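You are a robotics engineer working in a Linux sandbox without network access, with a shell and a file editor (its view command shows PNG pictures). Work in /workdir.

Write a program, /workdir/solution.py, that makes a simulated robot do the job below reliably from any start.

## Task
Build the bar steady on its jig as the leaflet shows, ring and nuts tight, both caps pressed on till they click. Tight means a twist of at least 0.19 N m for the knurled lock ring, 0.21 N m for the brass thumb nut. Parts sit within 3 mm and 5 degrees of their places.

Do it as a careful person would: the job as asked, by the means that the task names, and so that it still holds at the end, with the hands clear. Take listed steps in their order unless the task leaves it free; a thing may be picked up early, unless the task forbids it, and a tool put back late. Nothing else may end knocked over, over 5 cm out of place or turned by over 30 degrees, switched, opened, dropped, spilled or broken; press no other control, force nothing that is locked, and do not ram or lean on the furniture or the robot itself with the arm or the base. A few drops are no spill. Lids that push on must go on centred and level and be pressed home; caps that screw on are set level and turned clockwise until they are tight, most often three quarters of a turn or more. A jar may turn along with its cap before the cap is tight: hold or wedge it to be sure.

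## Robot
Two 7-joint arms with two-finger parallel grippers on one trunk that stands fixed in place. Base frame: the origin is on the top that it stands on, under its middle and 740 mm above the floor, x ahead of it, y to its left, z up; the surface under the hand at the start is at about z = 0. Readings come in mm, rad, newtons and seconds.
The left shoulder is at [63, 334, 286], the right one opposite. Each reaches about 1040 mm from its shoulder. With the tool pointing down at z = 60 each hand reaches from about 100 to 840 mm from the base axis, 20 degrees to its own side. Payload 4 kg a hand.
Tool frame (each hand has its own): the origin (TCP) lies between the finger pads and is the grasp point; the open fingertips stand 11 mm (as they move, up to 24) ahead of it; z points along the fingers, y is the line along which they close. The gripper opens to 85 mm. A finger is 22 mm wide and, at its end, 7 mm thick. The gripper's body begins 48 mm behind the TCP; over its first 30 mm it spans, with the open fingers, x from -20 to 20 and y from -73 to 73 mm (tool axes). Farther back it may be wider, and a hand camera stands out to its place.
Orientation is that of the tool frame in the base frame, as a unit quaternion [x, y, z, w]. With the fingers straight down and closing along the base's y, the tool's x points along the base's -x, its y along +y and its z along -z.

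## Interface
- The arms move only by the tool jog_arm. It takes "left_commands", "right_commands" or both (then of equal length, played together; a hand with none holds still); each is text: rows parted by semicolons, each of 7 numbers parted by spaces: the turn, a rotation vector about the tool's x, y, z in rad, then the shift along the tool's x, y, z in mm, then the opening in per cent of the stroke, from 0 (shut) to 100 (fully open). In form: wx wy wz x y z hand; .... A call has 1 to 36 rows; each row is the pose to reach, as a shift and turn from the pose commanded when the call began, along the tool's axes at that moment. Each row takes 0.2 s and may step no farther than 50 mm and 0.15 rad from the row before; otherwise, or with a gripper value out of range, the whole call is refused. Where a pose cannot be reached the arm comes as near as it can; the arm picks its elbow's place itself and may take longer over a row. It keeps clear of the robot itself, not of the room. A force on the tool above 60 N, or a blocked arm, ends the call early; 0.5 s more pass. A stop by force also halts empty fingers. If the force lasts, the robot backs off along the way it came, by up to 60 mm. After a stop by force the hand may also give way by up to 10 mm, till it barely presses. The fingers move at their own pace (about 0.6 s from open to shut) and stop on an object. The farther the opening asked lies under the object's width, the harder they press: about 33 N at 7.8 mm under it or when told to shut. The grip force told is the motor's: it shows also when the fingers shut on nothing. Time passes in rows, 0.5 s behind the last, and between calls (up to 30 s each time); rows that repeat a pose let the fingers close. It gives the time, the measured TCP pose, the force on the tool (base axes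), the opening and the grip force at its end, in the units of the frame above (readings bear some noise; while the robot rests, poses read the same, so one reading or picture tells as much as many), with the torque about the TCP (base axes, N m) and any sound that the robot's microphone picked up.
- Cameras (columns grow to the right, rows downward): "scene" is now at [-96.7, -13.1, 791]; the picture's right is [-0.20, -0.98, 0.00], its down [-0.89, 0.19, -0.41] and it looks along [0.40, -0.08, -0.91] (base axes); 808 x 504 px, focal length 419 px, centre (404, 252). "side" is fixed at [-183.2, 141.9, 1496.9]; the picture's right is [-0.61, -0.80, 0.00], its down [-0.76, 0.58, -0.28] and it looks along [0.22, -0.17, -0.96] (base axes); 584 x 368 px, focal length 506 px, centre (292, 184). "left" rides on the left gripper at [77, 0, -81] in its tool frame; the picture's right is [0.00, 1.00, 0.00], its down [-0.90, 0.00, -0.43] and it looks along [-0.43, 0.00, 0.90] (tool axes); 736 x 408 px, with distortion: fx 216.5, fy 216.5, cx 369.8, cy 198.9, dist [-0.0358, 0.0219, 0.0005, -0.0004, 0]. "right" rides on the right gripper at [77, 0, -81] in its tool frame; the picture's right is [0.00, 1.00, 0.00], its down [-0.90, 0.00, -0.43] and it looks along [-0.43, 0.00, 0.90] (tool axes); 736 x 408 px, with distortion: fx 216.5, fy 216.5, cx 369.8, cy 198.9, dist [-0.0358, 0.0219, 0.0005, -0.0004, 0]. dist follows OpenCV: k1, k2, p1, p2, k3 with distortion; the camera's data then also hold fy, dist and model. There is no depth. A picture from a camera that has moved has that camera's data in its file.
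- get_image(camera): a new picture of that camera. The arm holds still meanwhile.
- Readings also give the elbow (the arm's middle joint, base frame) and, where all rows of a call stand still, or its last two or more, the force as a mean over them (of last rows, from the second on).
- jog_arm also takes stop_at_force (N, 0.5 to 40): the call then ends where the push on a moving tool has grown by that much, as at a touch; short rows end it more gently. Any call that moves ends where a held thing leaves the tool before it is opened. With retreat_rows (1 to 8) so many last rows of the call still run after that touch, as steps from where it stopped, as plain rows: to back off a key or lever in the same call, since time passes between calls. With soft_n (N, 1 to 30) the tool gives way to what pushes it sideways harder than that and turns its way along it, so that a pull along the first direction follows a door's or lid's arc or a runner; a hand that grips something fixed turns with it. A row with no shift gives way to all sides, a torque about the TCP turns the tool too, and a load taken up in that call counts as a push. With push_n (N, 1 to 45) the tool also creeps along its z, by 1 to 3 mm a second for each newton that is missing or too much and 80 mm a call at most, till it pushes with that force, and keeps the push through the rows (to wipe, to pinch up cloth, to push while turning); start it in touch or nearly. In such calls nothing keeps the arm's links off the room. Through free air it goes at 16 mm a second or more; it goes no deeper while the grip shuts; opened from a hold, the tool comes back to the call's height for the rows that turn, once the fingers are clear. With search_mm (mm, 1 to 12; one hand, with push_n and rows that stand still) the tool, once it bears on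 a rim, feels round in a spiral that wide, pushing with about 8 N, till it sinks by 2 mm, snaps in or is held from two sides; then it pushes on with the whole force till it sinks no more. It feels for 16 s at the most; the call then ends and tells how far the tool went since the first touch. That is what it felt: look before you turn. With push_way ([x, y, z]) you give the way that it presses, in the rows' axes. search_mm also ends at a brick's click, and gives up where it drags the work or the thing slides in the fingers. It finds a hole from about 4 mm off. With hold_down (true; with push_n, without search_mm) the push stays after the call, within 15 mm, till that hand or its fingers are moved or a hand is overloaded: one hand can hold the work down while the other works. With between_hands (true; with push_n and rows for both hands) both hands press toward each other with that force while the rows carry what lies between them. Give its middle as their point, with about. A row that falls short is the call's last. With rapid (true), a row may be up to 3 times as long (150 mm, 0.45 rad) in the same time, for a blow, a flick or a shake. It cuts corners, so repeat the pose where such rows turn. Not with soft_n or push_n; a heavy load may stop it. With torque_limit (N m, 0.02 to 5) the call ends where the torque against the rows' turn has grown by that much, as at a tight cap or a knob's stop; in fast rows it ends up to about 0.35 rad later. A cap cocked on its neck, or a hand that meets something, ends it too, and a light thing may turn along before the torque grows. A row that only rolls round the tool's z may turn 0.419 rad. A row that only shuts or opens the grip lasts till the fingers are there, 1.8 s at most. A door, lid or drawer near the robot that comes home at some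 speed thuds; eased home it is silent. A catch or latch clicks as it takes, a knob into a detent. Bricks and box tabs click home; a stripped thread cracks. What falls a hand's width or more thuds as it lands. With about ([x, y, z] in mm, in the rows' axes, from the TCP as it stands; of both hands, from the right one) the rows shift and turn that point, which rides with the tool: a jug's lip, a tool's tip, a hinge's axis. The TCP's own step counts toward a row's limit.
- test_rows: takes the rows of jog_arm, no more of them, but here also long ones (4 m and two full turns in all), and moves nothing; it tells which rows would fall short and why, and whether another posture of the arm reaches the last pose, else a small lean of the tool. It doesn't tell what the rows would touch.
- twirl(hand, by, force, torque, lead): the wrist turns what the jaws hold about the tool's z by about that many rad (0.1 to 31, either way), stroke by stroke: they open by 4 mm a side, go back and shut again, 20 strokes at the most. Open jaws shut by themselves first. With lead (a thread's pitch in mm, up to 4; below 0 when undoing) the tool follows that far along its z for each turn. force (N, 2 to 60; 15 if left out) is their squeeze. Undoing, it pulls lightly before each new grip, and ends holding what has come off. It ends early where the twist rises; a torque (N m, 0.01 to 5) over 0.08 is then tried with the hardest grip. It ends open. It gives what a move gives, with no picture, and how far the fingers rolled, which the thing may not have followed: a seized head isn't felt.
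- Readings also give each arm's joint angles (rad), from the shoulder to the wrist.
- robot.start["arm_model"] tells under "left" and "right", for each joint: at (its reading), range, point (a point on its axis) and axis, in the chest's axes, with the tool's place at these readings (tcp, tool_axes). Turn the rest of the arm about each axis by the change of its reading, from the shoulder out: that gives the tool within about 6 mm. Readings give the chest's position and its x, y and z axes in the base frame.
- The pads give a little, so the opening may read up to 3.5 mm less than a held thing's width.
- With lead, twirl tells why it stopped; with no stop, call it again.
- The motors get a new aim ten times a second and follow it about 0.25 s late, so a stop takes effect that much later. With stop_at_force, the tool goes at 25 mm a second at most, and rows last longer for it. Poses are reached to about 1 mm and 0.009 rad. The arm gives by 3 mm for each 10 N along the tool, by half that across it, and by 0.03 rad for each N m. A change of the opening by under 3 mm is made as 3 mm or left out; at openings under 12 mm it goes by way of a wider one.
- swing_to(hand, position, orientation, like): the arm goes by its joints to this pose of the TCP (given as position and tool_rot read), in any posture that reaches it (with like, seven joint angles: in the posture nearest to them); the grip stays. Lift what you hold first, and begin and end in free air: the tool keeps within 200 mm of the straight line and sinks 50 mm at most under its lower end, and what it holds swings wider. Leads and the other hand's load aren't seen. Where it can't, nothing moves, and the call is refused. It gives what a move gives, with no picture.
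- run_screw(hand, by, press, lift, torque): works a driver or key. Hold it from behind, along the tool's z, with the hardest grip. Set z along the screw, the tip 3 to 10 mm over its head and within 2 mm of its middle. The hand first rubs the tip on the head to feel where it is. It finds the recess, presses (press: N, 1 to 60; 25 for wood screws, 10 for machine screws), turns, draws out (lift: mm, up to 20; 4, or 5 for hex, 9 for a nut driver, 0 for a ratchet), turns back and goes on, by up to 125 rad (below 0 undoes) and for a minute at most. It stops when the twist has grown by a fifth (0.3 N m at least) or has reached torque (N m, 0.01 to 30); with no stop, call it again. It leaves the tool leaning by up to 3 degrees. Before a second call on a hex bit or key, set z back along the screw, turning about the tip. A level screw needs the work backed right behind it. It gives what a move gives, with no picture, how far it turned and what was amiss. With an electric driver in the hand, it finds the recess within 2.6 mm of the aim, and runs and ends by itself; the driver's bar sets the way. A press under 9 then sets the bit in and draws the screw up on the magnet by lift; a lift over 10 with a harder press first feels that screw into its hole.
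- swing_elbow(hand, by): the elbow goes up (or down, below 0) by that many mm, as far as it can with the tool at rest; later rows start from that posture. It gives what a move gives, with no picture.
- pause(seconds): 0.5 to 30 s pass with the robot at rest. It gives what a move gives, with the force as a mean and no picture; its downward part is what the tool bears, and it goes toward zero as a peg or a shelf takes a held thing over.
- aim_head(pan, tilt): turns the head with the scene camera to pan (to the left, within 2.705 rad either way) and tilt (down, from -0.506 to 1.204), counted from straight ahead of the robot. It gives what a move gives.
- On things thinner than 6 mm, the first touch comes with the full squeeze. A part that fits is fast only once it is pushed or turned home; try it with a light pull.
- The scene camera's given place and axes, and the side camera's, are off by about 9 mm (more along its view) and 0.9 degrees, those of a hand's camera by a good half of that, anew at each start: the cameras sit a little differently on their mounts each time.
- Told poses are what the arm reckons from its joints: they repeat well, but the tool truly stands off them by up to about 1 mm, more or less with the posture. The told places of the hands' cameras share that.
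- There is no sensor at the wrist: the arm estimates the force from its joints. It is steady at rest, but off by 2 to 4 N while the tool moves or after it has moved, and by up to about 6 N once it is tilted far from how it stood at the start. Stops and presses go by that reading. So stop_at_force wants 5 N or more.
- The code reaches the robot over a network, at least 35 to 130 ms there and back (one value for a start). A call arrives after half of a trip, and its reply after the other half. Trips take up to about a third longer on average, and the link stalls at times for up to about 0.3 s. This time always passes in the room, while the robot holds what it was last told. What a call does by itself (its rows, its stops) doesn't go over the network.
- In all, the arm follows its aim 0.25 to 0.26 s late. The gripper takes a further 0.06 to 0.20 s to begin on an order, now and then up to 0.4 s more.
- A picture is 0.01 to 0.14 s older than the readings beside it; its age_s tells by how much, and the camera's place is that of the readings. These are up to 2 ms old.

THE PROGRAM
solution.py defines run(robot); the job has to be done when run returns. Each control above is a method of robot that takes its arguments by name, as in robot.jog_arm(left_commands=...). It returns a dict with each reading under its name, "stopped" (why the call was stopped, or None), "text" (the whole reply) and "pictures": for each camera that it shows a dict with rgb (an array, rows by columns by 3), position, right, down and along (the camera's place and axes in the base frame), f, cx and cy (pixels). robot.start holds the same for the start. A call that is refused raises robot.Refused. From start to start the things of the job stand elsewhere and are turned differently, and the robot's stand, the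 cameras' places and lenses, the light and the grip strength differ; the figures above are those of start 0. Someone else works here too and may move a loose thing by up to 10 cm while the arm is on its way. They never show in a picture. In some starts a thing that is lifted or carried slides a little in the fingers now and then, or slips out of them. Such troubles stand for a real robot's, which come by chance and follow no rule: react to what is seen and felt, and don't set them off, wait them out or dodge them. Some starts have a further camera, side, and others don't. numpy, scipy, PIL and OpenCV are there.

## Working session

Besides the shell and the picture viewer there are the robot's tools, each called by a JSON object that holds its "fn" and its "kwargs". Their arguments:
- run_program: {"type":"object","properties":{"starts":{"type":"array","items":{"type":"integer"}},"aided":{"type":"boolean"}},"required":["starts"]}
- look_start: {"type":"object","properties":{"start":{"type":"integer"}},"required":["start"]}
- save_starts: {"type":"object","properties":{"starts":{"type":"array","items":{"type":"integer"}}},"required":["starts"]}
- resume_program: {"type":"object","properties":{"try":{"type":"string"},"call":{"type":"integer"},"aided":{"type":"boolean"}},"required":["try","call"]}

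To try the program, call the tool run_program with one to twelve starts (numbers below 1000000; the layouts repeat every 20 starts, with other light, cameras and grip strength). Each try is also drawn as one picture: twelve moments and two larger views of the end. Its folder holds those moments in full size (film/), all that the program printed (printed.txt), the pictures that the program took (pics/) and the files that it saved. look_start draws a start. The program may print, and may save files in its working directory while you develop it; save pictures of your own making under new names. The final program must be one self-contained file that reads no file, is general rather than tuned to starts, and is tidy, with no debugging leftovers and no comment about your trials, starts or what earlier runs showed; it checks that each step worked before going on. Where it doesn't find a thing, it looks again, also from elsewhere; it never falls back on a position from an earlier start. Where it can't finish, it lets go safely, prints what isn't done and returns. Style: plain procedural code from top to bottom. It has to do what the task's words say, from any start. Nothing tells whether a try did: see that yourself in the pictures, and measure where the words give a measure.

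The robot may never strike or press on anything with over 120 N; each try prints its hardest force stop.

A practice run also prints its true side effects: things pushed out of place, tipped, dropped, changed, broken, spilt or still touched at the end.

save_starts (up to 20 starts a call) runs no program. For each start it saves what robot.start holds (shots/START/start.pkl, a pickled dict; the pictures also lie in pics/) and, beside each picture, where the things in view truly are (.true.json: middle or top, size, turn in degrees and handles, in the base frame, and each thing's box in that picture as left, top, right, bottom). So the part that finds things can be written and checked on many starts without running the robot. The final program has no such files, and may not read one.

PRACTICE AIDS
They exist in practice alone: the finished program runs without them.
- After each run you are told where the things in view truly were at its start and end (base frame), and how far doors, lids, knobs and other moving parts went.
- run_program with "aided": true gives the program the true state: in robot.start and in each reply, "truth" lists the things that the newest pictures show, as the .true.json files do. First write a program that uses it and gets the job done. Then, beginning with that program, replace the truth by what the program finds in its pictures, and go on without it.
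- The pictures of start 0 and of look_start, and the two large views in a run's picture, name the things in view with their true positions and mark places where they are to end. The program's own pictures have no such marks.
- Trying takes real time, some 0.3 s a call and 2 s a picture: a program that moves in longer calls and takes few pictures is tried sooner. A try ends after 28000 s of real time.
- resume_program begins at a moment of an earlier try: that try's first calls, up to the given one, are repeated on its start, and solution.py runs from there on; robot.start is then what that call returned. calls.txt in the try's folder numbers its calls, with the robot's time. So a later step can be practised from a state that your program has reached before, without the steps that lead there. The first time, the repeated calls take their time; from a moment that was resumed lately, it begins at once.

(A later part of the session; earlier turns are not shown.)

```bash
cd /workdir && cat src/p0_head.py src/p1_cam.py src/p2_arm.py
```

```text
"""Builds the bar steady on its jig. Lengths are in mm, headings in degrees, joint angles in rad."""
from contextlib import suppress
from itertools import product
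from types import SimpleNamespace

import cv2
import numpy as np
from scipy import ndimage
from scipy.optimize import least_squares
from scipy.spatial.transform import Rotation

HANDS = ("left", "right")
UP = np.array([0.0, 0.0, 1.0])
PATIENCE = 14
REST_HIGH = 15.0
BACK, LIFT, PLAY = 90.0, 55.0, 22.0
TILTS, TILT_RANGE = (0, 15, 30, 45, -15, -30, -42), (-42, 52)
STROKE, UPPER_ARM, FOREARM, WRIST = 85.3, 420.8, 314.4, 309.5
JOINT_MARGINS = np.array([[0.05, 0.05, 0.05, 0.3, 0.05, 0.05, 0.12], [0.05, 0.05, 0.05, 0.06, 0.05, 0.05, 0.12]])

# The jig in its own frame: the origin is under the post, x leads away from the red triangle.
PLATE_X, PLATE_Y, PLATE_TOP = (-116.5, 95.7), (-118.5, 118.5), 12.0
ARM_HEADINGS, HOUSING_TOP = (0, 120, 240), 62.0
STUD, PILLAR, NIPPLE = np.array([70.0, 0.0, 0.0]), np.array([70.0, 81.0, 0.0]), np.array([-50.0, 0.0, 0.0])
BENCH_X, BENCH_Y, BESIDE_HIGH = (-380.0, 420.0), (-620.0, 620.0), 300.0
LEAFLET_HALF, LEAFLET_HIGH, LEAFLET_DEEP, LEAFLET_LEAN = 210.0, 265.0, 193.0, np.radians(27.0)

job = SimpleNamespace()


class Trouble(Exception):
    """Something that did not work out, and how much of the patience with a step it uses up."""

    def __init__(self, message, weight=1):
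        super().__init__(message)
        self.weight = weight


# ---------------------------------------------------------------- frames

def about_z(degrees):
    """Rotation matrices about the vertical, for one angle or an array of them."""
    angle = np.radians(degrees)
    c, s, zero = np.cos(angle), np.sin(angle), np.zeros(np.shape(angle))
    return np.stack([c, -s, zero, s, c, zero, zero, zero, zero + 1], -1).reshape(np.shape(angle) + (3, 3))


def about(vector):
    return Rotation.from_rotvec(vector).as_matrix()


def pointing_down(heading, tilt=0.0):
    """Tool axes with the camera toward `heading` and the fingertips leaning toward it by `tilt`."""
    return about_z(heading) @ about(np.multiply.outer(np.radians(tilt), [0, -1, 0])) @ np.diag([1.0, -1.0, -1.0])


def heading_of(axes):
    return np.degrees(np.arctan2(axes[..., 0, 1], -axes[..., 1, 1]))


def wrapped(degrees, period=360.0):
    return (degrees + period / 2) % period - period / 2


def from_frame(pose, points):
    """Points given in the frame of a pose (x, y, z, heading), in the frame around it."""
    return np.asarray(points, float) @ about_z(pose[3]).T + pose[:3]


def into_frame(pose, points):
    return (np.asarray(points, float) - pose[:3]) @ about_z(pose[3])


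def on_pose(pose, inner):
    """The pose `inner`, given in the frame of `pose`, in the frame around it."""
    return np.array([*from_frame(pose, inner[:3]), pose[3] + inner[3]])


def grid(*ranges):
    return np.stack(np.meshgrid(*ranges, indexing="ij"), -1).reshape(-1, len(ranges)).astype(float)


def ring_points(radius, z, count=12, x=0.0, y=0.0):
    angle = np.linspace(0, 2 * np.pi, count, endpoint=False)
    return np.column_stack([x + radius * np.cos(angle), y + radius * np.sin(angle), np.full(count, float(z))])


def with_radius(places, radius):
    return np.concatenate([places, np.full(np.shape(places)[:-1] + (1,), float(radius))], -1)


def three_times(points):
    return np.vstack([np.atleast_2d(points) @ about_z(heading).T for heading in ARM_HEADINGS])


# ---------------------------------------------------------------- pictures

def view_of(picture, fix=None):
    """A picture with its camera; `fix` corrects the camera's turn, place and focal length."""
    axes = Rotation.from_matrix(np.column_stack([picture["right"], picture["down"], picture["along"]])).as_matrix()
    view = SimpleNamespace(rgb=np.asarray(picture["rgb"], np.float32), told_axes=axes, told_f=picture["f"],
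                           told_place=np.array(picture["position"], float), layers={},
                           centre=np.array([picture["cx"], picture["cy"]]) - 0.5, dist=picture.get("dist"))
    view.free = np.ones(view.rgb.shape[:2], bool)
    view.free[:2] = view.free[-2:] = view.free[:, :2] = view.free[:, -2:] = False
    return with_fix(view, np.zeros(7) if fix is None else fix)


def with_fix(view, fix):
    return SimpleNamespace(**{**vars(view), "axes": view.told_axes @ about(fix[:3]), "f": view.told_f * (1 + fix[6]),
                              "place": view.told_place + view.told_axes @ fix[3:6]})


def project(view, points):
    ray = (points - view.place) @ view.axes
    flat = ray[..., :2] / np.maximum(ray[..., 2:], 1e-3)
    if view.dist is not None:
        k1, k2, p1, p2, k3 = view.dist
        x, y = np.clip(flat[..., 0], -3, 3), np.clip(flat[..., 1], -3, 3)
        r2 = x * x + y * y
        gain = 1 + r2 * (k1 + r2 * (k2 + r2 * k3))
        flat = np.stack([x * gain + 2 * p1 * x * y + p2 * (r2 + 2 * x * x),
                         y * gain + p1 * (r2 + 2 * y * y) + 2 * p2 * x * y], -1)
    return flat * view.f + view.centre


def pixels_of(view, points):
    """Row and column indices of points; those outside the picture land on its masked border."""
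    pixel = np.clip(project(view, points) + 0.5, 0, np.array(view.free.shape[::-1]) - 1).astype(int)
    return pixel[..., 1], pixel[..., 0]


def outside_of(view, clouds):
    """The pixels that lie outside the outline of each cloud of points."""
    free = view.free.astype(np.uint8)
    for cloud in clouds:
        ahead = cloud[(cloud - view.place) @ view.axes[:, 2] > 5]
        if len(ahead) > 2:
            cv2.fillConvexPoly(free, cv2.convexHull(np.round(project(view, ahead)).astype(np.int32)), 0)
    return free.astype(bool)


def without(view, clouds):
    return SimpleNamespace(**{**vars(view), "free": outside_of(view, clouds)})


def as_clouds(balls):
    ways = grid([-1, 0, 1], [-1, 0, 1], [-1, 0, 1])
    return balls[:, None, :3] + balls[:, None, 3:] * ways / np.maximum(np.linalg.norm(ways, axis=1, keepdims=True), 1)


def ramp(value, low, high):
    return np.clip((value - low) / (high - low), 0, 1)


def add_plain_layers(view):
    """Layers that need no white balance: what is green, and dark dots on a light ground."""
    red, green, blue = np.moveaxis(view.rgb + 4, 2, 0)
    light = (red + green + blue) / 3
    view.layers["green"] = ramp(1 - (red + blue) / 2 / green, 0.05, 0.13)
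    view.layers["not green"] = 1 - view.layers["green"]
    dots = ramp(1 - light / cv2.morphologyEx(light, cv2.MORPH_CLOSE, np.ones((21, 21))), 0.1, 0.5)
    view.layers["dot"] = cv2.dilate(dots, np.ones((3, 3)))
    view.layers["blank"] = (1 - dots) * view.layers["not green"]


def add_colour_layers(view, bench):
    """Layers for the parts' colours, balanced on the colour that the bench has in this picture.

    Over the open bench, glare counts as paint or metal.
    """
    red, green, blue = np.moveaxis((view.rgb + 3) / (bench + 3) * np.float32([0.81, 1, 0.855]), 2, 0)
    layers, white = view.layers, ramp(green, 1.6, 1.9)
    glare = ramp(view.rgb[..., 1] / min(1.9 * bench[1], 228), 0.85, 1) * view.open
    neutral = ramp(np.maximum(red, blue) / green, 1.3, 1.15) * ramp(blue / red, 0.7, 0.85)
    greenish = ramp(np.maximum(red, blue) / green, 0.98, 0.91)
    layers["white"], layers["dark"] = white, ramp(green, 0.85, 0.6)
    layers["red"] = ramp(red / green, 1.2, 1.45) * ramp(red, 0.35, 0.55)
    layers["blue"] = ramp(blue / green, 1.1, 1.35)
    layers["paint"] = np.maximum(layers["blue"], 0.9 * glare)
    layers["yellow"] = ramp(blue / green, 0.6, 0.48) * (1 - layers["red"])
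    golden = ramp(blue / red, 0.9, 0.76) * (1 - layers["red"])
    layers["bronze"] = np.maximum(golden * ramp(green, 0.45, 0.7), glare)
    layers["brass"] = np.max([golden * ramp(green, 0.55, 0.8), white, glare], 0)
    layers["glint"] = 0.6 + 0.4 * cv2.dilate(layers["brass"], np.ones((5, 5)))
    layers["black"] = neutral * layers["dark"] * np.maximum(1 - greenish, layers["dot"])
    layers["steel"] = np.where(view.open, neutral * ramp(green, 0.4, 0.6) * (1 - greenish), 0.2)
    layers["bench"] = greenish * (1 - 0.5 * layers["black"]) * (1 - glare)
    for name in ("bench", "red", "blue", "dot"):
        layers["not " + name] = 1 - layers[name]
    layers["bench"][~view.open] = 0.75
    layers["brass"][~view.open] *= 0.8
    slope = np.hypot(*np.abs(np.gradient(cv2.GaussianBlur(np.log(view.rgb + 15), (0, 0), 0.7), axis=(0, 1))).max(3))
    layers["edge"] = cv2.dilate(ramp(slope, 0.02, 0.08), np.ones((3, 3)))
    layers["smooth"] = ramp(slope, 0.06, 0.02) * layers["not blue"] * layers["not green"] * ~view.built


def likeness(view, stencil, poses):
    """For each pose, how well the picture shows each (layer, points) of the stencil: the geometric mean."""
    score, live = np.ones(len(poses)), np.arange(len(poses))
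    for layer, points in stencil:
        pixel = pixels_of(view, points @ np.swapaxes(about_z(poses[live, 3]), 1, 2) + poses[live, None, :3])
        seen = view.free[pixel]
        score[live] *= (view.layers[layer][pixel] * seen).sum(1) / np.maximum(seen.sum(1), 0.6 * len(points))
        live = np.flatnonzero(score > 0.02)
    return np.where(score > 0.02, score, 0) ** (1 / len(stencil))


def best_pose(view, stencil, poses, step, turn_step):
    """The best of some coarse poses, polished on finer grids, and its likeness."""
    scores = likeness(view, stencil, poses)
    for _ in range(2):
        step, turn_step = step / 2.5, turn_step / 2.5
        around = grid(np.arange(-2, 3) * step, np.arange(-2, 3) * step, [0], np.unique(np.arange(-2, 3) * turn_step))
        poses = (poses[np.argsort(-scores)[:4], None] + around).reshape(-1, 4)
        scores = likeness(view, stencil, poses)
    return poses[scores.argmax()], scores.max()


# ---------------------------------------------------------------- fitting outlines to edges
# An outline has one row for each edge point: x, y, the outward normal, and the height at which
# the edge shows when it faces away from the camera and toward it (nan: it does not show).

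def arc(radius, z_far, z_near, x=0.0, y=0.0, first=0.0, last=360.0):
    count = int(np.clip(radius * np.radians(last - first) / 2.5, 12 * (last - first) / 360, 48))
    angle = np.radians(first + (np.arange(count) + 0.5) * (last - first) / count)
    c, s = np.cos(angle), np.sin(angle)
    return np.column_stack([x + radius * c, y + radius * s, c, s, np.full(count, z_far), np.full(count, z_near)])


def side(start, end, z_far, z_near, count):
    """A straight edge, with the outside on its right."""
    start, way = np.array(start, float), np.subtract(end, start)
    normal = np.array([way[1], -way[0]]) / np.linalg.norm(way)
    along = (np.arange(count)[:, None] + 0.5) / count
    return np.column_stack([start + along * way, np.tile([*normal, z_far, z_near], (count, 1))])


def turned(outline, heading):
    flat = about_z(heading)[:2, :2].T
    return np.column_stack([outline[:, :2] @ flat, outline[:, 2:4] @ flat, outline[:, 4:]])


def find_edges(view, outline, turn, shift, reach):
    """For the visible points of an outline: the point, the edge's normal and place in the picture, its strength."""
    eye = (view.place - shift) @ turn
    facing = ((eye[:2] - outline[:, :2]) * outline[:, 2:4]).sum(1) > 0
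    points = np.column_stack([outline[:, :2], np.where(facing, outline[:, 5], outline[:, 4])])
    tangents = np.column_stack([-outline[:, 3], outline[:, 2], np.zeros(len(outline))])
    shown = np.isfinite(points[:, 2])
    shown[shown] = view.free[pixels_of(view, points[shown] @ turn.T + shift)]
    points, tangents = points[shown], tangents[shown]
    if not len(points):
        return points, points[:, :2], points[:, :2], points[:, 0]
    pixel = project(view, points @ turn.T + shift)
    along = project(view, (points + 0.1 * tangents) @ turn.T + shift) - pixel
    normals = along[:, ::-1] * [-1, 1] / np.linalg.norm(along, axis=1, keepdims=True)
    steps = np.arange(-reach - 1.5, reach + 1.6, 0.25)
    spots = (pixel[:, None] + steps[:, None] * normals[:, None]).astype(np.float32)
    profile = cv2.remap(view.rgb, spots[..., 0], spots[..., 1], cv2.INTER_CUBIC, borderMode=cv2.BORDER_REPLICATE)
    slope = 4 * np.linalg.norm(ndimage.gaussian_filter1d(profile, 2.0, axis=1, order=1), axis=2)[:, 5:-5]
    steps = steps[6:-6]
    before, here, after = slope[:, :-2], slope[:, 1:-1], slope[:, 2:]
    peaks = np.sqrt(here) * ((here >= before) & (here > after)) * (1 - 0.5 * (steps / reach) ** 2)
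    pick = np.arange(len(points)), peaks.argmax(1)
    offset = steps[pick[1]] + 0.125 * (before - after)[pick] / np.minimum((before - 2 * here + after)[pick], -1e-6)
    return points, normals, pixel + offset[:, None] * normals, here[pick] * (peaks[pick] > 0)


def fit_outline(outline, placings, guess, spread, reaches):
    """Adjusts values so that the outline lies on the edges. `placings(values)` lists (view, turn, shift).

    Returns the values and the share of the visible outline that an edge bears out.
    """
    guess, spread = np.array(guess, float), np.array(spread, float)
    values, share = guess.copy(), 0.0
    for reach in reaches:
        edges = [find_edges(view, outline, turn, shift, reach) for view, turn, shift in placings(values)]
        sure = ramp(np.concatenate([edge[3] for edge in edges]), 4, 14)
        if len(sure) < 8:
            return values, 0.0

        def misfit(trial):
            return np.concatenate([((project(view, points @ turn.T + shift) - found) * normals).sum(1)
                                   for (view, turn, shift), (points, normals, found, _) in zip(placings(trial), edges)])

        miss = misfit(values)
        slopes = np.column_stack([(misfit(values + step) - miss) * 1e3 for step in np.diag(spread) * 1e-3])
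        change = np.zeros(len(values))
        for _ in range(6):
            weight = sure / (1 + ((miss + slopes @ change) / (0.1 + 0.2 * reach)) ** 2)
            change = -np.linalg.solve(slopes.T @ (weight[:, None] * slopes) + np.eye(len(values)),
                                      slopes.T @ (weight * miss) + (values - guess) / spread)
        values = values + change * spread
        share = np.mean((np.abs(miss + slopes @ change) < 0.8) * (sure > 0))
    return values, share


def fit_pose(view, outline, pose, spread=(10, 10, 1e-3, 5), reaches=(5, 3, 2, 1.5)):
    return fit_outline(outline, lambda trial: [(view, about_z(trial[3]), trial[:3])], pose, spread, reaches)


def sharpest(view, outline, turn, shifts):
    """Of some places for an outline, the one where it lies on the strongest edges."""
    points, normals, _, _ = find_edges(view, outline, turn, shifts.mean(0), 1)
    if not len(points):
        return shifts.mean(0)
    pixels = project(view, points @ turn.T + shifts[:, None])
    ahead, behind = (cv2.remap(view.rgb, *np.float32(np.moveaxis(pixels + way, 2, 0)), cv2.INTER_LINEAR)
                     for way in (0.8 * normals, -0.8 * normals))
    return shifts[np.sqrt(np.linalg.norm(ahead - behind, axis=2)).sum(1).argmax()]
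< truncated lines 312-350 >
...e


def fit_camera(views, poses, known=None):
    """The fix of a camera that makes its views of the jig agree, the jig's pose unless known, and the fit's share."""
    def placings(values):
        return [(with_fix(view, values[:7]), about_z(values[10]), values[7:10]) for view in views]

    def misfit(values):
        misses = [project(fixed, SCREWS @ turn.T + shift) - project(view, from_frame(pose, SCREWS))
                  for (fixed, turn, shift), view, pose in zip(placings(values), views, poses)]
        return np.concatenate([np.ravel(misses), (values - guess) / spread])

    guess = np.array([*np.zeros(7), *(np.mean(poses, 0) * [1, 1, 0, 1] if known is None else known)])
    spread = np.array([0.012, 0.012, 0.012, 6, 6, 6, 0.004, *([20, 20, 0.2, 3] if known is None else [0.1] * 4)])
    values = least_squares(misfit, guess, x_scale=spread).x
    values, share = fit_outline(jig_outline(), placings, values, spread, (3, 2, 1.5, 1.5))
    return values[:7], values[7:], share


def find_leaflet(view, jig):
    """The pose of the middle of the leaflet's foot in the jig's frame, and how well it fits."""
    def on_face(y, z):
        return np.column_stack([grid(y, z)[:, 1] * np.tan(LEAFLET_LEAN), grid(y, z)])

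    paper = [on_face(np.linspace(-200, 200, 11), [8]), on_face([-203, 203], [8, 25, 45, 70])]
    bench = [grid([-8], np.linspace(-200, 200, 11), [0]), on_face([-217, 217], [4, 15, 30, 45])]
    stencil = [("not green", points) for points in paper] + [("green", points) for points in bench]
    poses = grid(np.arange(100, 340, 8), np.arange(-300, 301, 10), [0], np.arange(-30, 31, 3))
    poses = np.column_stack([from_frame(jig, poses[:, :3]), poses[:, 3] + jig[3]])
    pose, score = best_pose(view, stencil, poses, 8, 3)
    return np.array([*into_frame(jig, pose[:3])[:2], 0.0, pose[3] - jig[3]]), score


# ---------------------------------------------------------------- what takes up room
# Bodies are sets of balls, one row each: x, y, z, radius.

def chain(start, end, radius, count):
    return with_radius(np.moveaxis(np.linspace(np.asarray(start, float), np.asarray(end, float), count), 0, -2), radius)


def balls_at(pose, balls):
    return np.column_stack([from_frame(pose, balls[:, :3]), balls[:, 3]])


MAST = np.vstack([[0, 0, 0, 54], chain((0, 0, 40), (0, 0, 90), 30, 3), chain((60, 0, 97), (-82, 0, 97), 28, 9),
                  chain((0, 0, 100), (-150, 0, 700), 28, 24), chain((-130, -60, 790), (-130, 60, 790), 95, 3)])


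def fingertip(width):
    """How far the fingertips stand ahead of the tool's origin at an opening."""
    return np.sqrt(57.15 ** 2 - (width / 2 - 5.5) ** 2) - 32.75


def hand_balls(width):
    tip, half = fingertip(width), width / 2
    finger = np.array([(5, half + 3, tip - 6, 7), (-5, half + 3, tip - 6, 7), (0, half + 5, tip - 26, 13),
                       (0, 0.6 * half + 22, tip - 52, 17), (0, 0.46 * half + 34, -62, 20), (60, 25, -160, 28)])
    body = [(0, 0, -70, 28), (0, 0, -105, 45), (83, 0, -93, 24), (52, 0, -95, 22), (-50, 0, -98, 24),
            (0, 0, -160, 48), (0, 0, -215, 46), (0, 0, -262, 46)]
    return np.vstack([finger, finger * [1, -1, 1, 1], body])


def forward(hand, joints):
    """For rows of joint angles: a point on each joint's axis, these axes, and the tool's place and axes."""
    arm = job.arms[hand]
    turn, shift, points, axes = np.eye(3), np.zeros((len(joints), 3)), [], []
    for k in range(7):
        points.append(turn @ arm.points[k] + shift)
        axes.append(turn @ arm.axes[k] + 0 * shift)
        turn = about(axes[k] * (joints[:, k:k + 1] - arm.at[k])) @ turn
        shift = points[k] - turn @ arm.points[k]
    return np.stack(points, 1), np.stack(axes, 1), turn @ arm.tcp + shift, turn @ arm.tool_axes


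def inverse(hand, places, tool_axes):
    """Elbow-up joint angles for rows of tool poses, and which of them are within reach."""
    arm = job.arms[hand]
    wrist = places - WRIST * tool_axes[:, :, 2] - [*arm.points[0, :2], arm.points[1, 2]]
    span = np.clip(np.linalg.norm(wrist, axis=1), 150, UPPER_ARM + FOREARM - 2)
    bearing = np.degrees(np.arctan2(wrist[:, 1], wrist[:, 0]))
    joints = np.zeros((len(places), 7))
    joints[:, 0] = arm.axes[0, 2] * np.radians(bearing)
    joints[:, 1] = (np.arctan2(np.hypot(wrist[:, 0], wrist[:, 1]), wrist[:, 2])
                    - np.arccos((UPPER_ARM ** 2 + span ** 2 - FOREARM ** 2) / (2 * UPPER_ARM * span)))
    joints[:, 3] = np.arccos((span ** 2 - UPPER_ARM ** 2 - FOREARM ** 2) / (2 * UPPER_ARM * FOREARM))
    joints[:, 5] = np.maximum(np.pi - joints[:, 1] - joints[:, 3], 0.6)
    joints[:, 6] = arm.axes[0, 2] * np.radians(wrapped(heading_of(tool_axes) - bearing))
    for _ in range(12):
        points, axes, place, turn = forward(hand, joints)
        miss = np.hstack([(places - place) / 300, Rotation.from_matrix(tool_axes @ np.swapaxes(turn, 1, 2)).as_rotvec()])
        slopes = np.concatenate([np.cross(axes, place[:, None] - points) / 300, axes], 2)
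        slopes[:, 2] = 0
        step = np.linalg.solve(slopes @ np.swapaxes(slopes, 1, 2) + 1e-3 * np.eye(7), slopes @ miss[:, :, None])[..., 0]
        joints = wrapped(joints + np.clip(step, -0.5, 0.5), 2 * np.pi)
    within = (joints > arm.range[:, 0] + JOINT_MARGINS[0]) & (joints < arm.range[:, 1] - JOINT_MARGINS[1])
    return joints, within.all(1) & (np.abs(miss).max(1) < 0.005)


def arm_balls(hand, joints, tool_balls):
    """For rows of joint angles: the balls of the base and the upper arm, of the forearm, and of the hand."""
    points, _, place, axes = forward(hand, joints)
    shoulder, elbow, wrist = points[:, 1], points[:, 3], points[:, 5]
    column = job.arms[hand].points[0] * [1, 1, 0] + 0 * shoulder
    upper = [chain(column, column + 240 * UP, 50, 7), chain(shoulder, elbow, 58, 9)]
    on_tool = tool_balls[:, :3] @ np.swapaxes(axes, 1, 2) + place[:, None]
    return (np.concatenate(upper, 1), chain(elbow, wrist, 56, 7),
            np.concatenate([on_tool, np.tile(tool_balls[:, 3:], (len(joints), 1, 1))], 2))


def arm_now(hand):
    return np.concatenate(arm_balls(hand, joints_now(hand)[None], hand_balls(width_now(hand))), 1)[0]


def room_gap(balls):
    """How far balls are from the jig's plate, the leaflet, the wall and what stands beside the bench."""
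    x, y, z = np.moveaxis(into_frame(job.jig, balls[..., :3]), -1, 0)
    over = [np.maximum(PLATE_X[0] - x, x - PLATE_X[1]), np.abs(y) - PLATE_Y[1], z - PLATE_TOP]
    plate = np.linalg.norm(np.maximum(over, 0), axis=0)
    beside = np.maximum(BENCH_Y[1] - np.abs(y), z - BESIDE_HIGH)
    wall = BENCH_X[1] - x
    x, y, z = np.moveaxis(into_frame(job.leaflet, np.stack([x, y, z], -1)), -1, 0)
    over = [z * np.sin(LEAFLET_LEAN) - x * np.cos(LEAFLET_LEAN), x - LEAFLET_DEEP, np.abs(y) - LEAFLET_HALF, z - LEAFLET_HIGH]
    leaflet = np.linalg.norm(np.maximum(over, 0), axis=0) - 8
    return np.min([plate, beside, wall - 10, leaflet], 0) - balls[..., 3]


def gap_between(balls, others):
    """For each row of balls, the least gap to a set of other balls, or to the same row of them."""
    apart = (balls[..., :3] ** 2).sum(-1)[..., None] + (others[..., :3] ** 2).sum(-1)[..., None, :]
    apart -= 2 * balls[..., :3] @ np.swapaxes(others[..., :3], -1, -2)
    return (np.sqrt(np.maximum(apart, 0)) - balls[..., 3:] - others[..., None, :, 3]).min((-1, -2))


def clearance(hand, joints, tool_balls, things):
    """For rows of joint angles, how far the arm and the balls on its tool stay from all else, the other arm being parked."""
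    upper, fore, tool = arm_balls(hand, joints, tool_balls)
    moving = np.concatenate([upper[:, 11:], fore, tool], 1)
    robot = np.vstack([MAST, job.idle[other(hand)]])
    bulky = tool[:, tool_balls[:, 2] < -40]
    return np.min([gap_between(moving, robot) - 6, gap_between(tool, upper[:, :12]), gap_between(tool, things),
                   room_gap(moving).min(1), (bulky[..., 2] - bulky[..., 3]).min(1)], 0)


# ---------------------------------------------------------------- moving

def other(hand):
    return HANDS[hand == "left"]


def joints_now(hand):
    return np.array(job.now[hand + "_joint angles"], float)


def place_now(hand):
    return np.array(job.now[hand + "_position"], float)


def axes_now(hand):
    return Rotation.from_quat(job.now[hand + "_tool_rot"]).as_matrix()


def width_now(hand):
    return float(np.clip(job.now[hand + "_width"], 0, STROKE))


def noted(reply):
    """Keeps a reply's readings and sounds."""
    job.now = reply
    job.sounds += str(reply.get("heard", ""))
    return reply


def rows_to(hand, place, axes, step, rest):
    """Rows that lead straight from the tool's present pose to another."""
    shift = axes_now(hand).T @ (place - place_now(hand))
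    turn = Rotation.from_matrix(axes_now(hand).T @ axes).as_rotvec()
    count = int(np.clip(np.ceil(max(np.linalg.norm(shift) / step, np.linalg.norm(turn) / 0.14)), 1, 36 - rest))
    shares = np.minimum(np.arange(1, count + rest + 1) / count, 1)
    return [[*(share * turn), *(share * shift)] for share in shares]


def as_commands(hand, rows):
    opening = 100 * job.opening[hand] / STROKE
    return {hand + "_commands": ";".join(" ".join(f"{value:.4f}" for value in (*row, opening)) for row in rows)}


def jog(hand, rows, **extras):
    return noted(job.robot.jog_arm(**as_commands(hand, rows), **extras))


def move(hand, place, axes, step=35, rest=0, **extras):
    return jog(hand, rows_to(hand, place, axes, step, rest), **extras)


def can_move(hand, place, axes):
    reply = job.robot.test_rows(**as_commands(hand, rows_to(hand, place, axes, 35, 0)))
    return "fall short" not in reply["text"]


def set_opening(hand, opening):
    job.opening[hand] = min(opening, STROKE)
    return jog(hand, [[0] * 6])


def round_base(hand, bearings, radius, height):
    return job.arms[hand].points[0] * [1, 1, 0] + radius * about_z(bearings)[:, :, 0] + height * UP


def by_ways(hand, ends):
    """Postures to pass through: first low ones near the direct way, then some above and behind both ends, and last
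    any that are near the ends or round the arm's base."""
    between = np.linspace(*ends, 300)
    _, _, places, axes = forward(hand, between)
    aside = job.chance.normal(0, [70, 70, 0], (300, 3)) + job.chance.uniform(0, 110, (300, 1)) * UP
    low, low_ok = inverse(hand, places + aside, axes)
    low[:, 6] = between[:, 6]
    order = np.argsort(np.linalg.norm(aside * [0.4, 0.4, 1], axis=1))
    places, axes = places[[0, -1]], axes[[0, -1]]
    offsets = [lift * UP - back * axes[:, :, 2] for lift, back in ((60, 0), (130, 0), (60, 80), (220, 0))]
    above, ok = inverse(hand, np.vstack([places + offset for offset in offsets]), np.tile(axes, (len(offsets), 1, 1)))
    bearings, radii, heights = job.chance.uniform([-170, 170, 200], [170, 480, 480], (300, 3)).T
    around = inverse(hand, round_base(hand, bearings, radii[:, None], heights[:, None]), pointing_down(bearings))[0]
    around[:, 6] = job.chance.normal(ends[:, 6].mean(), np.linspace(0.3, 3, 300))
    near = np.tile(ends, (150, 1)) + job.chance.normal(0, [0.4, 0.25, 0, 0.35, 0.4, 0.4, 0.5], (300, 7))
    limits = job.arms[hand].range.T + JOINT_MARGINS * [[1], [-1]]
    low = low[order[low_ok[order]]][::2 if job.held else 20]
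    return np.vstack([low, above[ok], np.clip(np.stack([around, near], 1).reshape(-1, 7), *limits)])


def route(start, goal, postures, is_clear):
    """Postures that lead from start to goal: a tree grows from each toward the same postures until they meet."""
    trees = [[start]], [[goal]]
    for posture in [goal, *postures]:
        arrived = []
        for tree in trees:
            path = min(tree, key=lambda path: np.linalg.norm((path[-1] - posture) * [2, 2, 1, 2, 1, 1, 0.5]))
            for share in (1, 0.5, 0.2):
                step = path[-1] + share * (posture - path[-1])
                if is_clear(path[-1], step):
                    tree.append(path + [step])
                    arrived += tree[-1:] * (share == 1)
                    break
        if len(arrived) == 2:
            way, short = arrived[0] + arrived[1][-2::-1], []
            while len(way) > 1:
                way = way[next(k for k in range(len(way) - 1, 0, -1) if k == 1 or is_clear(way[0], way[k])):]
                short.append(way[0])
            return short
    raise Trouble("there is no free way for the arm")


def loaded_balls(hand):
    """The balls of a hand and of what it holds, in the tool's frame."""
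    load = [job.held.balls] if job.held and job.held.hand == hand else []
    return np.vstack([hand_balls(width_now(hand)), *load])


def with_room(hand, nearest, farthest, axes):
    """The first place on a line at which a hand and its load have room all round, or else the roomiest."""
    places = np.linspace(nearest, farthest, 6)
    joints, _ = inverse(hand, places, np.tile(axes, (6, 1, 1)))
    return places[np.minimum(clearance(hand, joints, loaded_balls(hand), things_balls()), 20).argmax()]


def swing(hand, place, axes):
    """Takes the tool to a pose through free air, by way of other postures where something is in between."""
    tool_balls, things = loaded_balls(hand), things_balls()
    goal, refused = inverse(hand, place[None], axes[None])[0][0], []

    def is_clear(start, end):
        joints = np.linspace(start, end, int(np.abs(end - start).max() / 0.04) + 2)
        places = forward(hand, joints)[2]
        away = np.linalg.norm(places[:, None] - [place_now(hand), place], axis=2).min(1)
        return (not any(np.abs(np.array([start, end]) - leg).max() < 0.1 for leg in refused)
                and np.linalg.norm(places - np.linspace(places[0], places[-1], len(places)), axis=1).max() < 170
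                and places[:, 2].min() > max(min(places[0, 2], places[-1, 2]) - 25, lowest)
                and (clearance(hand, joints, tool_balls, things) > np.clip(margin + 0.1 * away, margin, max(margin, 2))).all())

    while len(refused) < 4:
        ends = np.array([joints_now(hand), goal])
        margin = min(25, clearance(hand, ends, tool_balls, things).min() - 3)
        lowest = min(150, place_now(hand)[2], place[2]) - 15
        postures = by_ways(hand, ends)
        way = route(*ends, postures[clearance(hand, postures, tool_balls, things) > margin + 5], is_clear)
        _, _, places, turns = forward(hand, np.array(way))
        places[-1], turns[-1] = place, axes
        try:
            for joints, to_place, to_axes in zip(way, places, turns):
                reply = noted(job.robot.swing_to(hand=hand, position=to_place.tolist(), like=joints.tolist(),
                                                 orientation=Rotation.from_matrix(to_axes).as_quat().tolist()))
                if reply["stopped"]:
                    raise Trouble(f"the {hand} arm was stopped on its way: {reply['stopped']}")
            return
        except job.robot.Refused:
            refused.append([joints_now(hand), joints])
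    raise Trouble(f"the {hand} arm does not take the way")
```

```bash
cd /workdir && sed -n 212,288p src/p1_cam.py
```

```text
        return shifts.mean(0)
    pixels = project(view, points @ turn.T + shifts[:, None])
    ahead, behind = (cv2.remap(view.rgb, *np.float32(np.moveaxis(pixels + way, 2, 0)), cv2.INTER_LINEAR)
                     for way in (0.8 * normals, -0.8 * normals))
    return shifts[np.sqrt(np.linalg.norm(ahead - behind, axis=2)).sum(1).argmax()]


# ---------------------------------------------------------------- the jig and the leaflet

SCREWS = grid([-105.8, 84.8], [-107.8, 107.8], [PLATE_TOP])
PINS = three_times([[48.0, 18.4, PLATE_TOP], [48.0, -18.4, PLATE_TOP]])
THICK_PINS = grid([25.0], [-43.3, 43.3], [PLATE_TOP])
JIG_BALLS = np.vstack([with_radius(PINS + 1.5 * UP, 4), with_radius(THICK_PINS + 2 * UP, 5), [0, 0, 24, 11],
                       with_radius(three_times(PILLAR + 14 * UP), 10), with_radius(three_times(PILLAR + 28 * UP), 4)])
JIG_MARKS = {"red": np.array([[-73, 0, PLATE_TOP, 8]]), "bronze": with_radius(NIPPLE + [25 * UP, 33 * UP], 8),
             "black": np.vstack([JIG_BALLS, with_radius(SCREWS, 6)]) + [0, 0, 0, 2]}


def jig_outline():
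    corners = [(PLATE_X[i], PLATE_Y[j]) for i, j in ((0, 0), (1, 0), (1, 1), (0, 1))]
    edges = [side(corners[k - 1], corners[k], PLATE_TOP, np.nan, 30) for k in range(4)]
    for places, radius, high in ((SCREWS, 5.7, 2.6), (PINS, 3.7, 5.8), (THICK_PINS, 4.7, 7.2),
                                 (three_times(PILLAR), 8.7, 9.6)):
        edges += [arc(radius, PLATE_TOP + high, PLATE_TOP, x, y) for x, y, _ in places]
    return np.vstack(edges)


def find_jig(view, near=None):
    """The jig's pose in a picture, looked for all over or near a pose, and how well it fits."""
    inside = np.vstack([grid([-105, 85], [-70, -25, 25, 55], [PLATE_TOP]), grid([-70, -30, 20, 50], [-107, 107], [PLATE_TOP])])
    outside = np.vstack([grid([-130, 109], [-90, -30, 30, 90], [5]), grid([-95, -40, 20, 75], [-132, 132], [5])])
    dots = np.vstack([SCREWS, PINS, THICK_PINS, three_times(PILLAR) + PLATE_TOP * UP]) + 3 * UP
    if near is None:
        poses = grid(np.arange(-100, 750, 12), np.arange(-700, 700, 12), [0], [0])
        poses = poses[likeness(view, [("not green", ring_points(80, PLATE_TOP))], poses) > 0.8]
        poses = (poses[:, None] + grid([0], [0], [0], np.arange(-84, 90, 6))).reshape(-1, 4)
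    else:
        poses = near + grid(np.arange(-36, 37, 12), np.arange(-36, 37, 12), [0], [-4, 0, 4])
    if not len(poses):
        return None, 0.0
    poses = poses[np.argsort(-likeness(view, [("blank", inside), ("green", outside)], poses))[:60]]
    poses = (poses[:, None] + grid([-4, 0, 4], [-4, 0, 4], [0], [-2, 0, 2])).reshape(-1, 4)
    pose, score = best_pose(view, [("blank", inside), ("green", outside), ("dot", dots)], poses, 4, 2)
    return fit_pose(view, jig_outline(), pose, (10, 10, 8, 3))[0], score


def fit_camera(views, poses, known=None):
    """The fix of a camera that makes its views of the jig agree, the jig's pose unless known, and the fit's share."""
    def placings(values):
        return [(with_fix(view, values[:7]), about_z(values[10]), values[7:10]) for view in views]

    def misfit(values):
        misses = [project(fixed, SCREWS @ turn.T + shift) - project(view, from_frame(pose, SCREWS))
                  for (fixed, turn, shift), view, pose in zip(placings(values), views, poses)]
        return np.concatenate([np.ravel(misses), (values - guess) / spread])

    guess = np.array([*np.zeros(7), *(np.mean(poses, 0) * [1, 1, 0, 1] if known is None else known)])
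    spread = np.array([0.012, 0.012, 0.012, 6, 6, 6, 0.004, *([20, 20, 0.2, 3] if known is None else [0.1] * 4)])
    values = least_squares(misfit, guess, x_scale=spread).x
    values, share = fit_outline(jig_outline(), placings, values, spread, (3, 2, 1.5, 1.5))
    return values[:7], values[7:], share


def find_leaflet(view, jig):
    """The pose of the middle of the leaflet's foot in the jig's frame, and how well it fits."""
    def on_face(y, z):
        return np.column_stack([grid(y, z)[:, 1] * np.tan(LEAFLET_LEAN), grid(y, z)])

    paper = [on_face(np.linspace(-200, 200, 11), [8]), on_face([-203, 203], [8, 25, 45, 70])]
    bench = [grid([-8], np.linspace(-200, 200, 11), [0]), on_face([-217, 217], [4, 15, 30, 45])]
    stencil = [("not green", points) for points in paper] + [("green", points) for points in bench]
    poses = grid(np.arange(100, 340, 8), np.arange(-300, 301, 10), [0], np.arange(-30, 31, 3))
    poses = np.column_stack([from_frame(jig, poses[:, :3]), poses[:, 3] + jig[3]])
    pose, score = best_pose(view, stencil, poses, 8, 3)
    return np.array([*into_frame(jig, pose[:3])[:2], 0.0, pose[3] - jig[3]]), score
```

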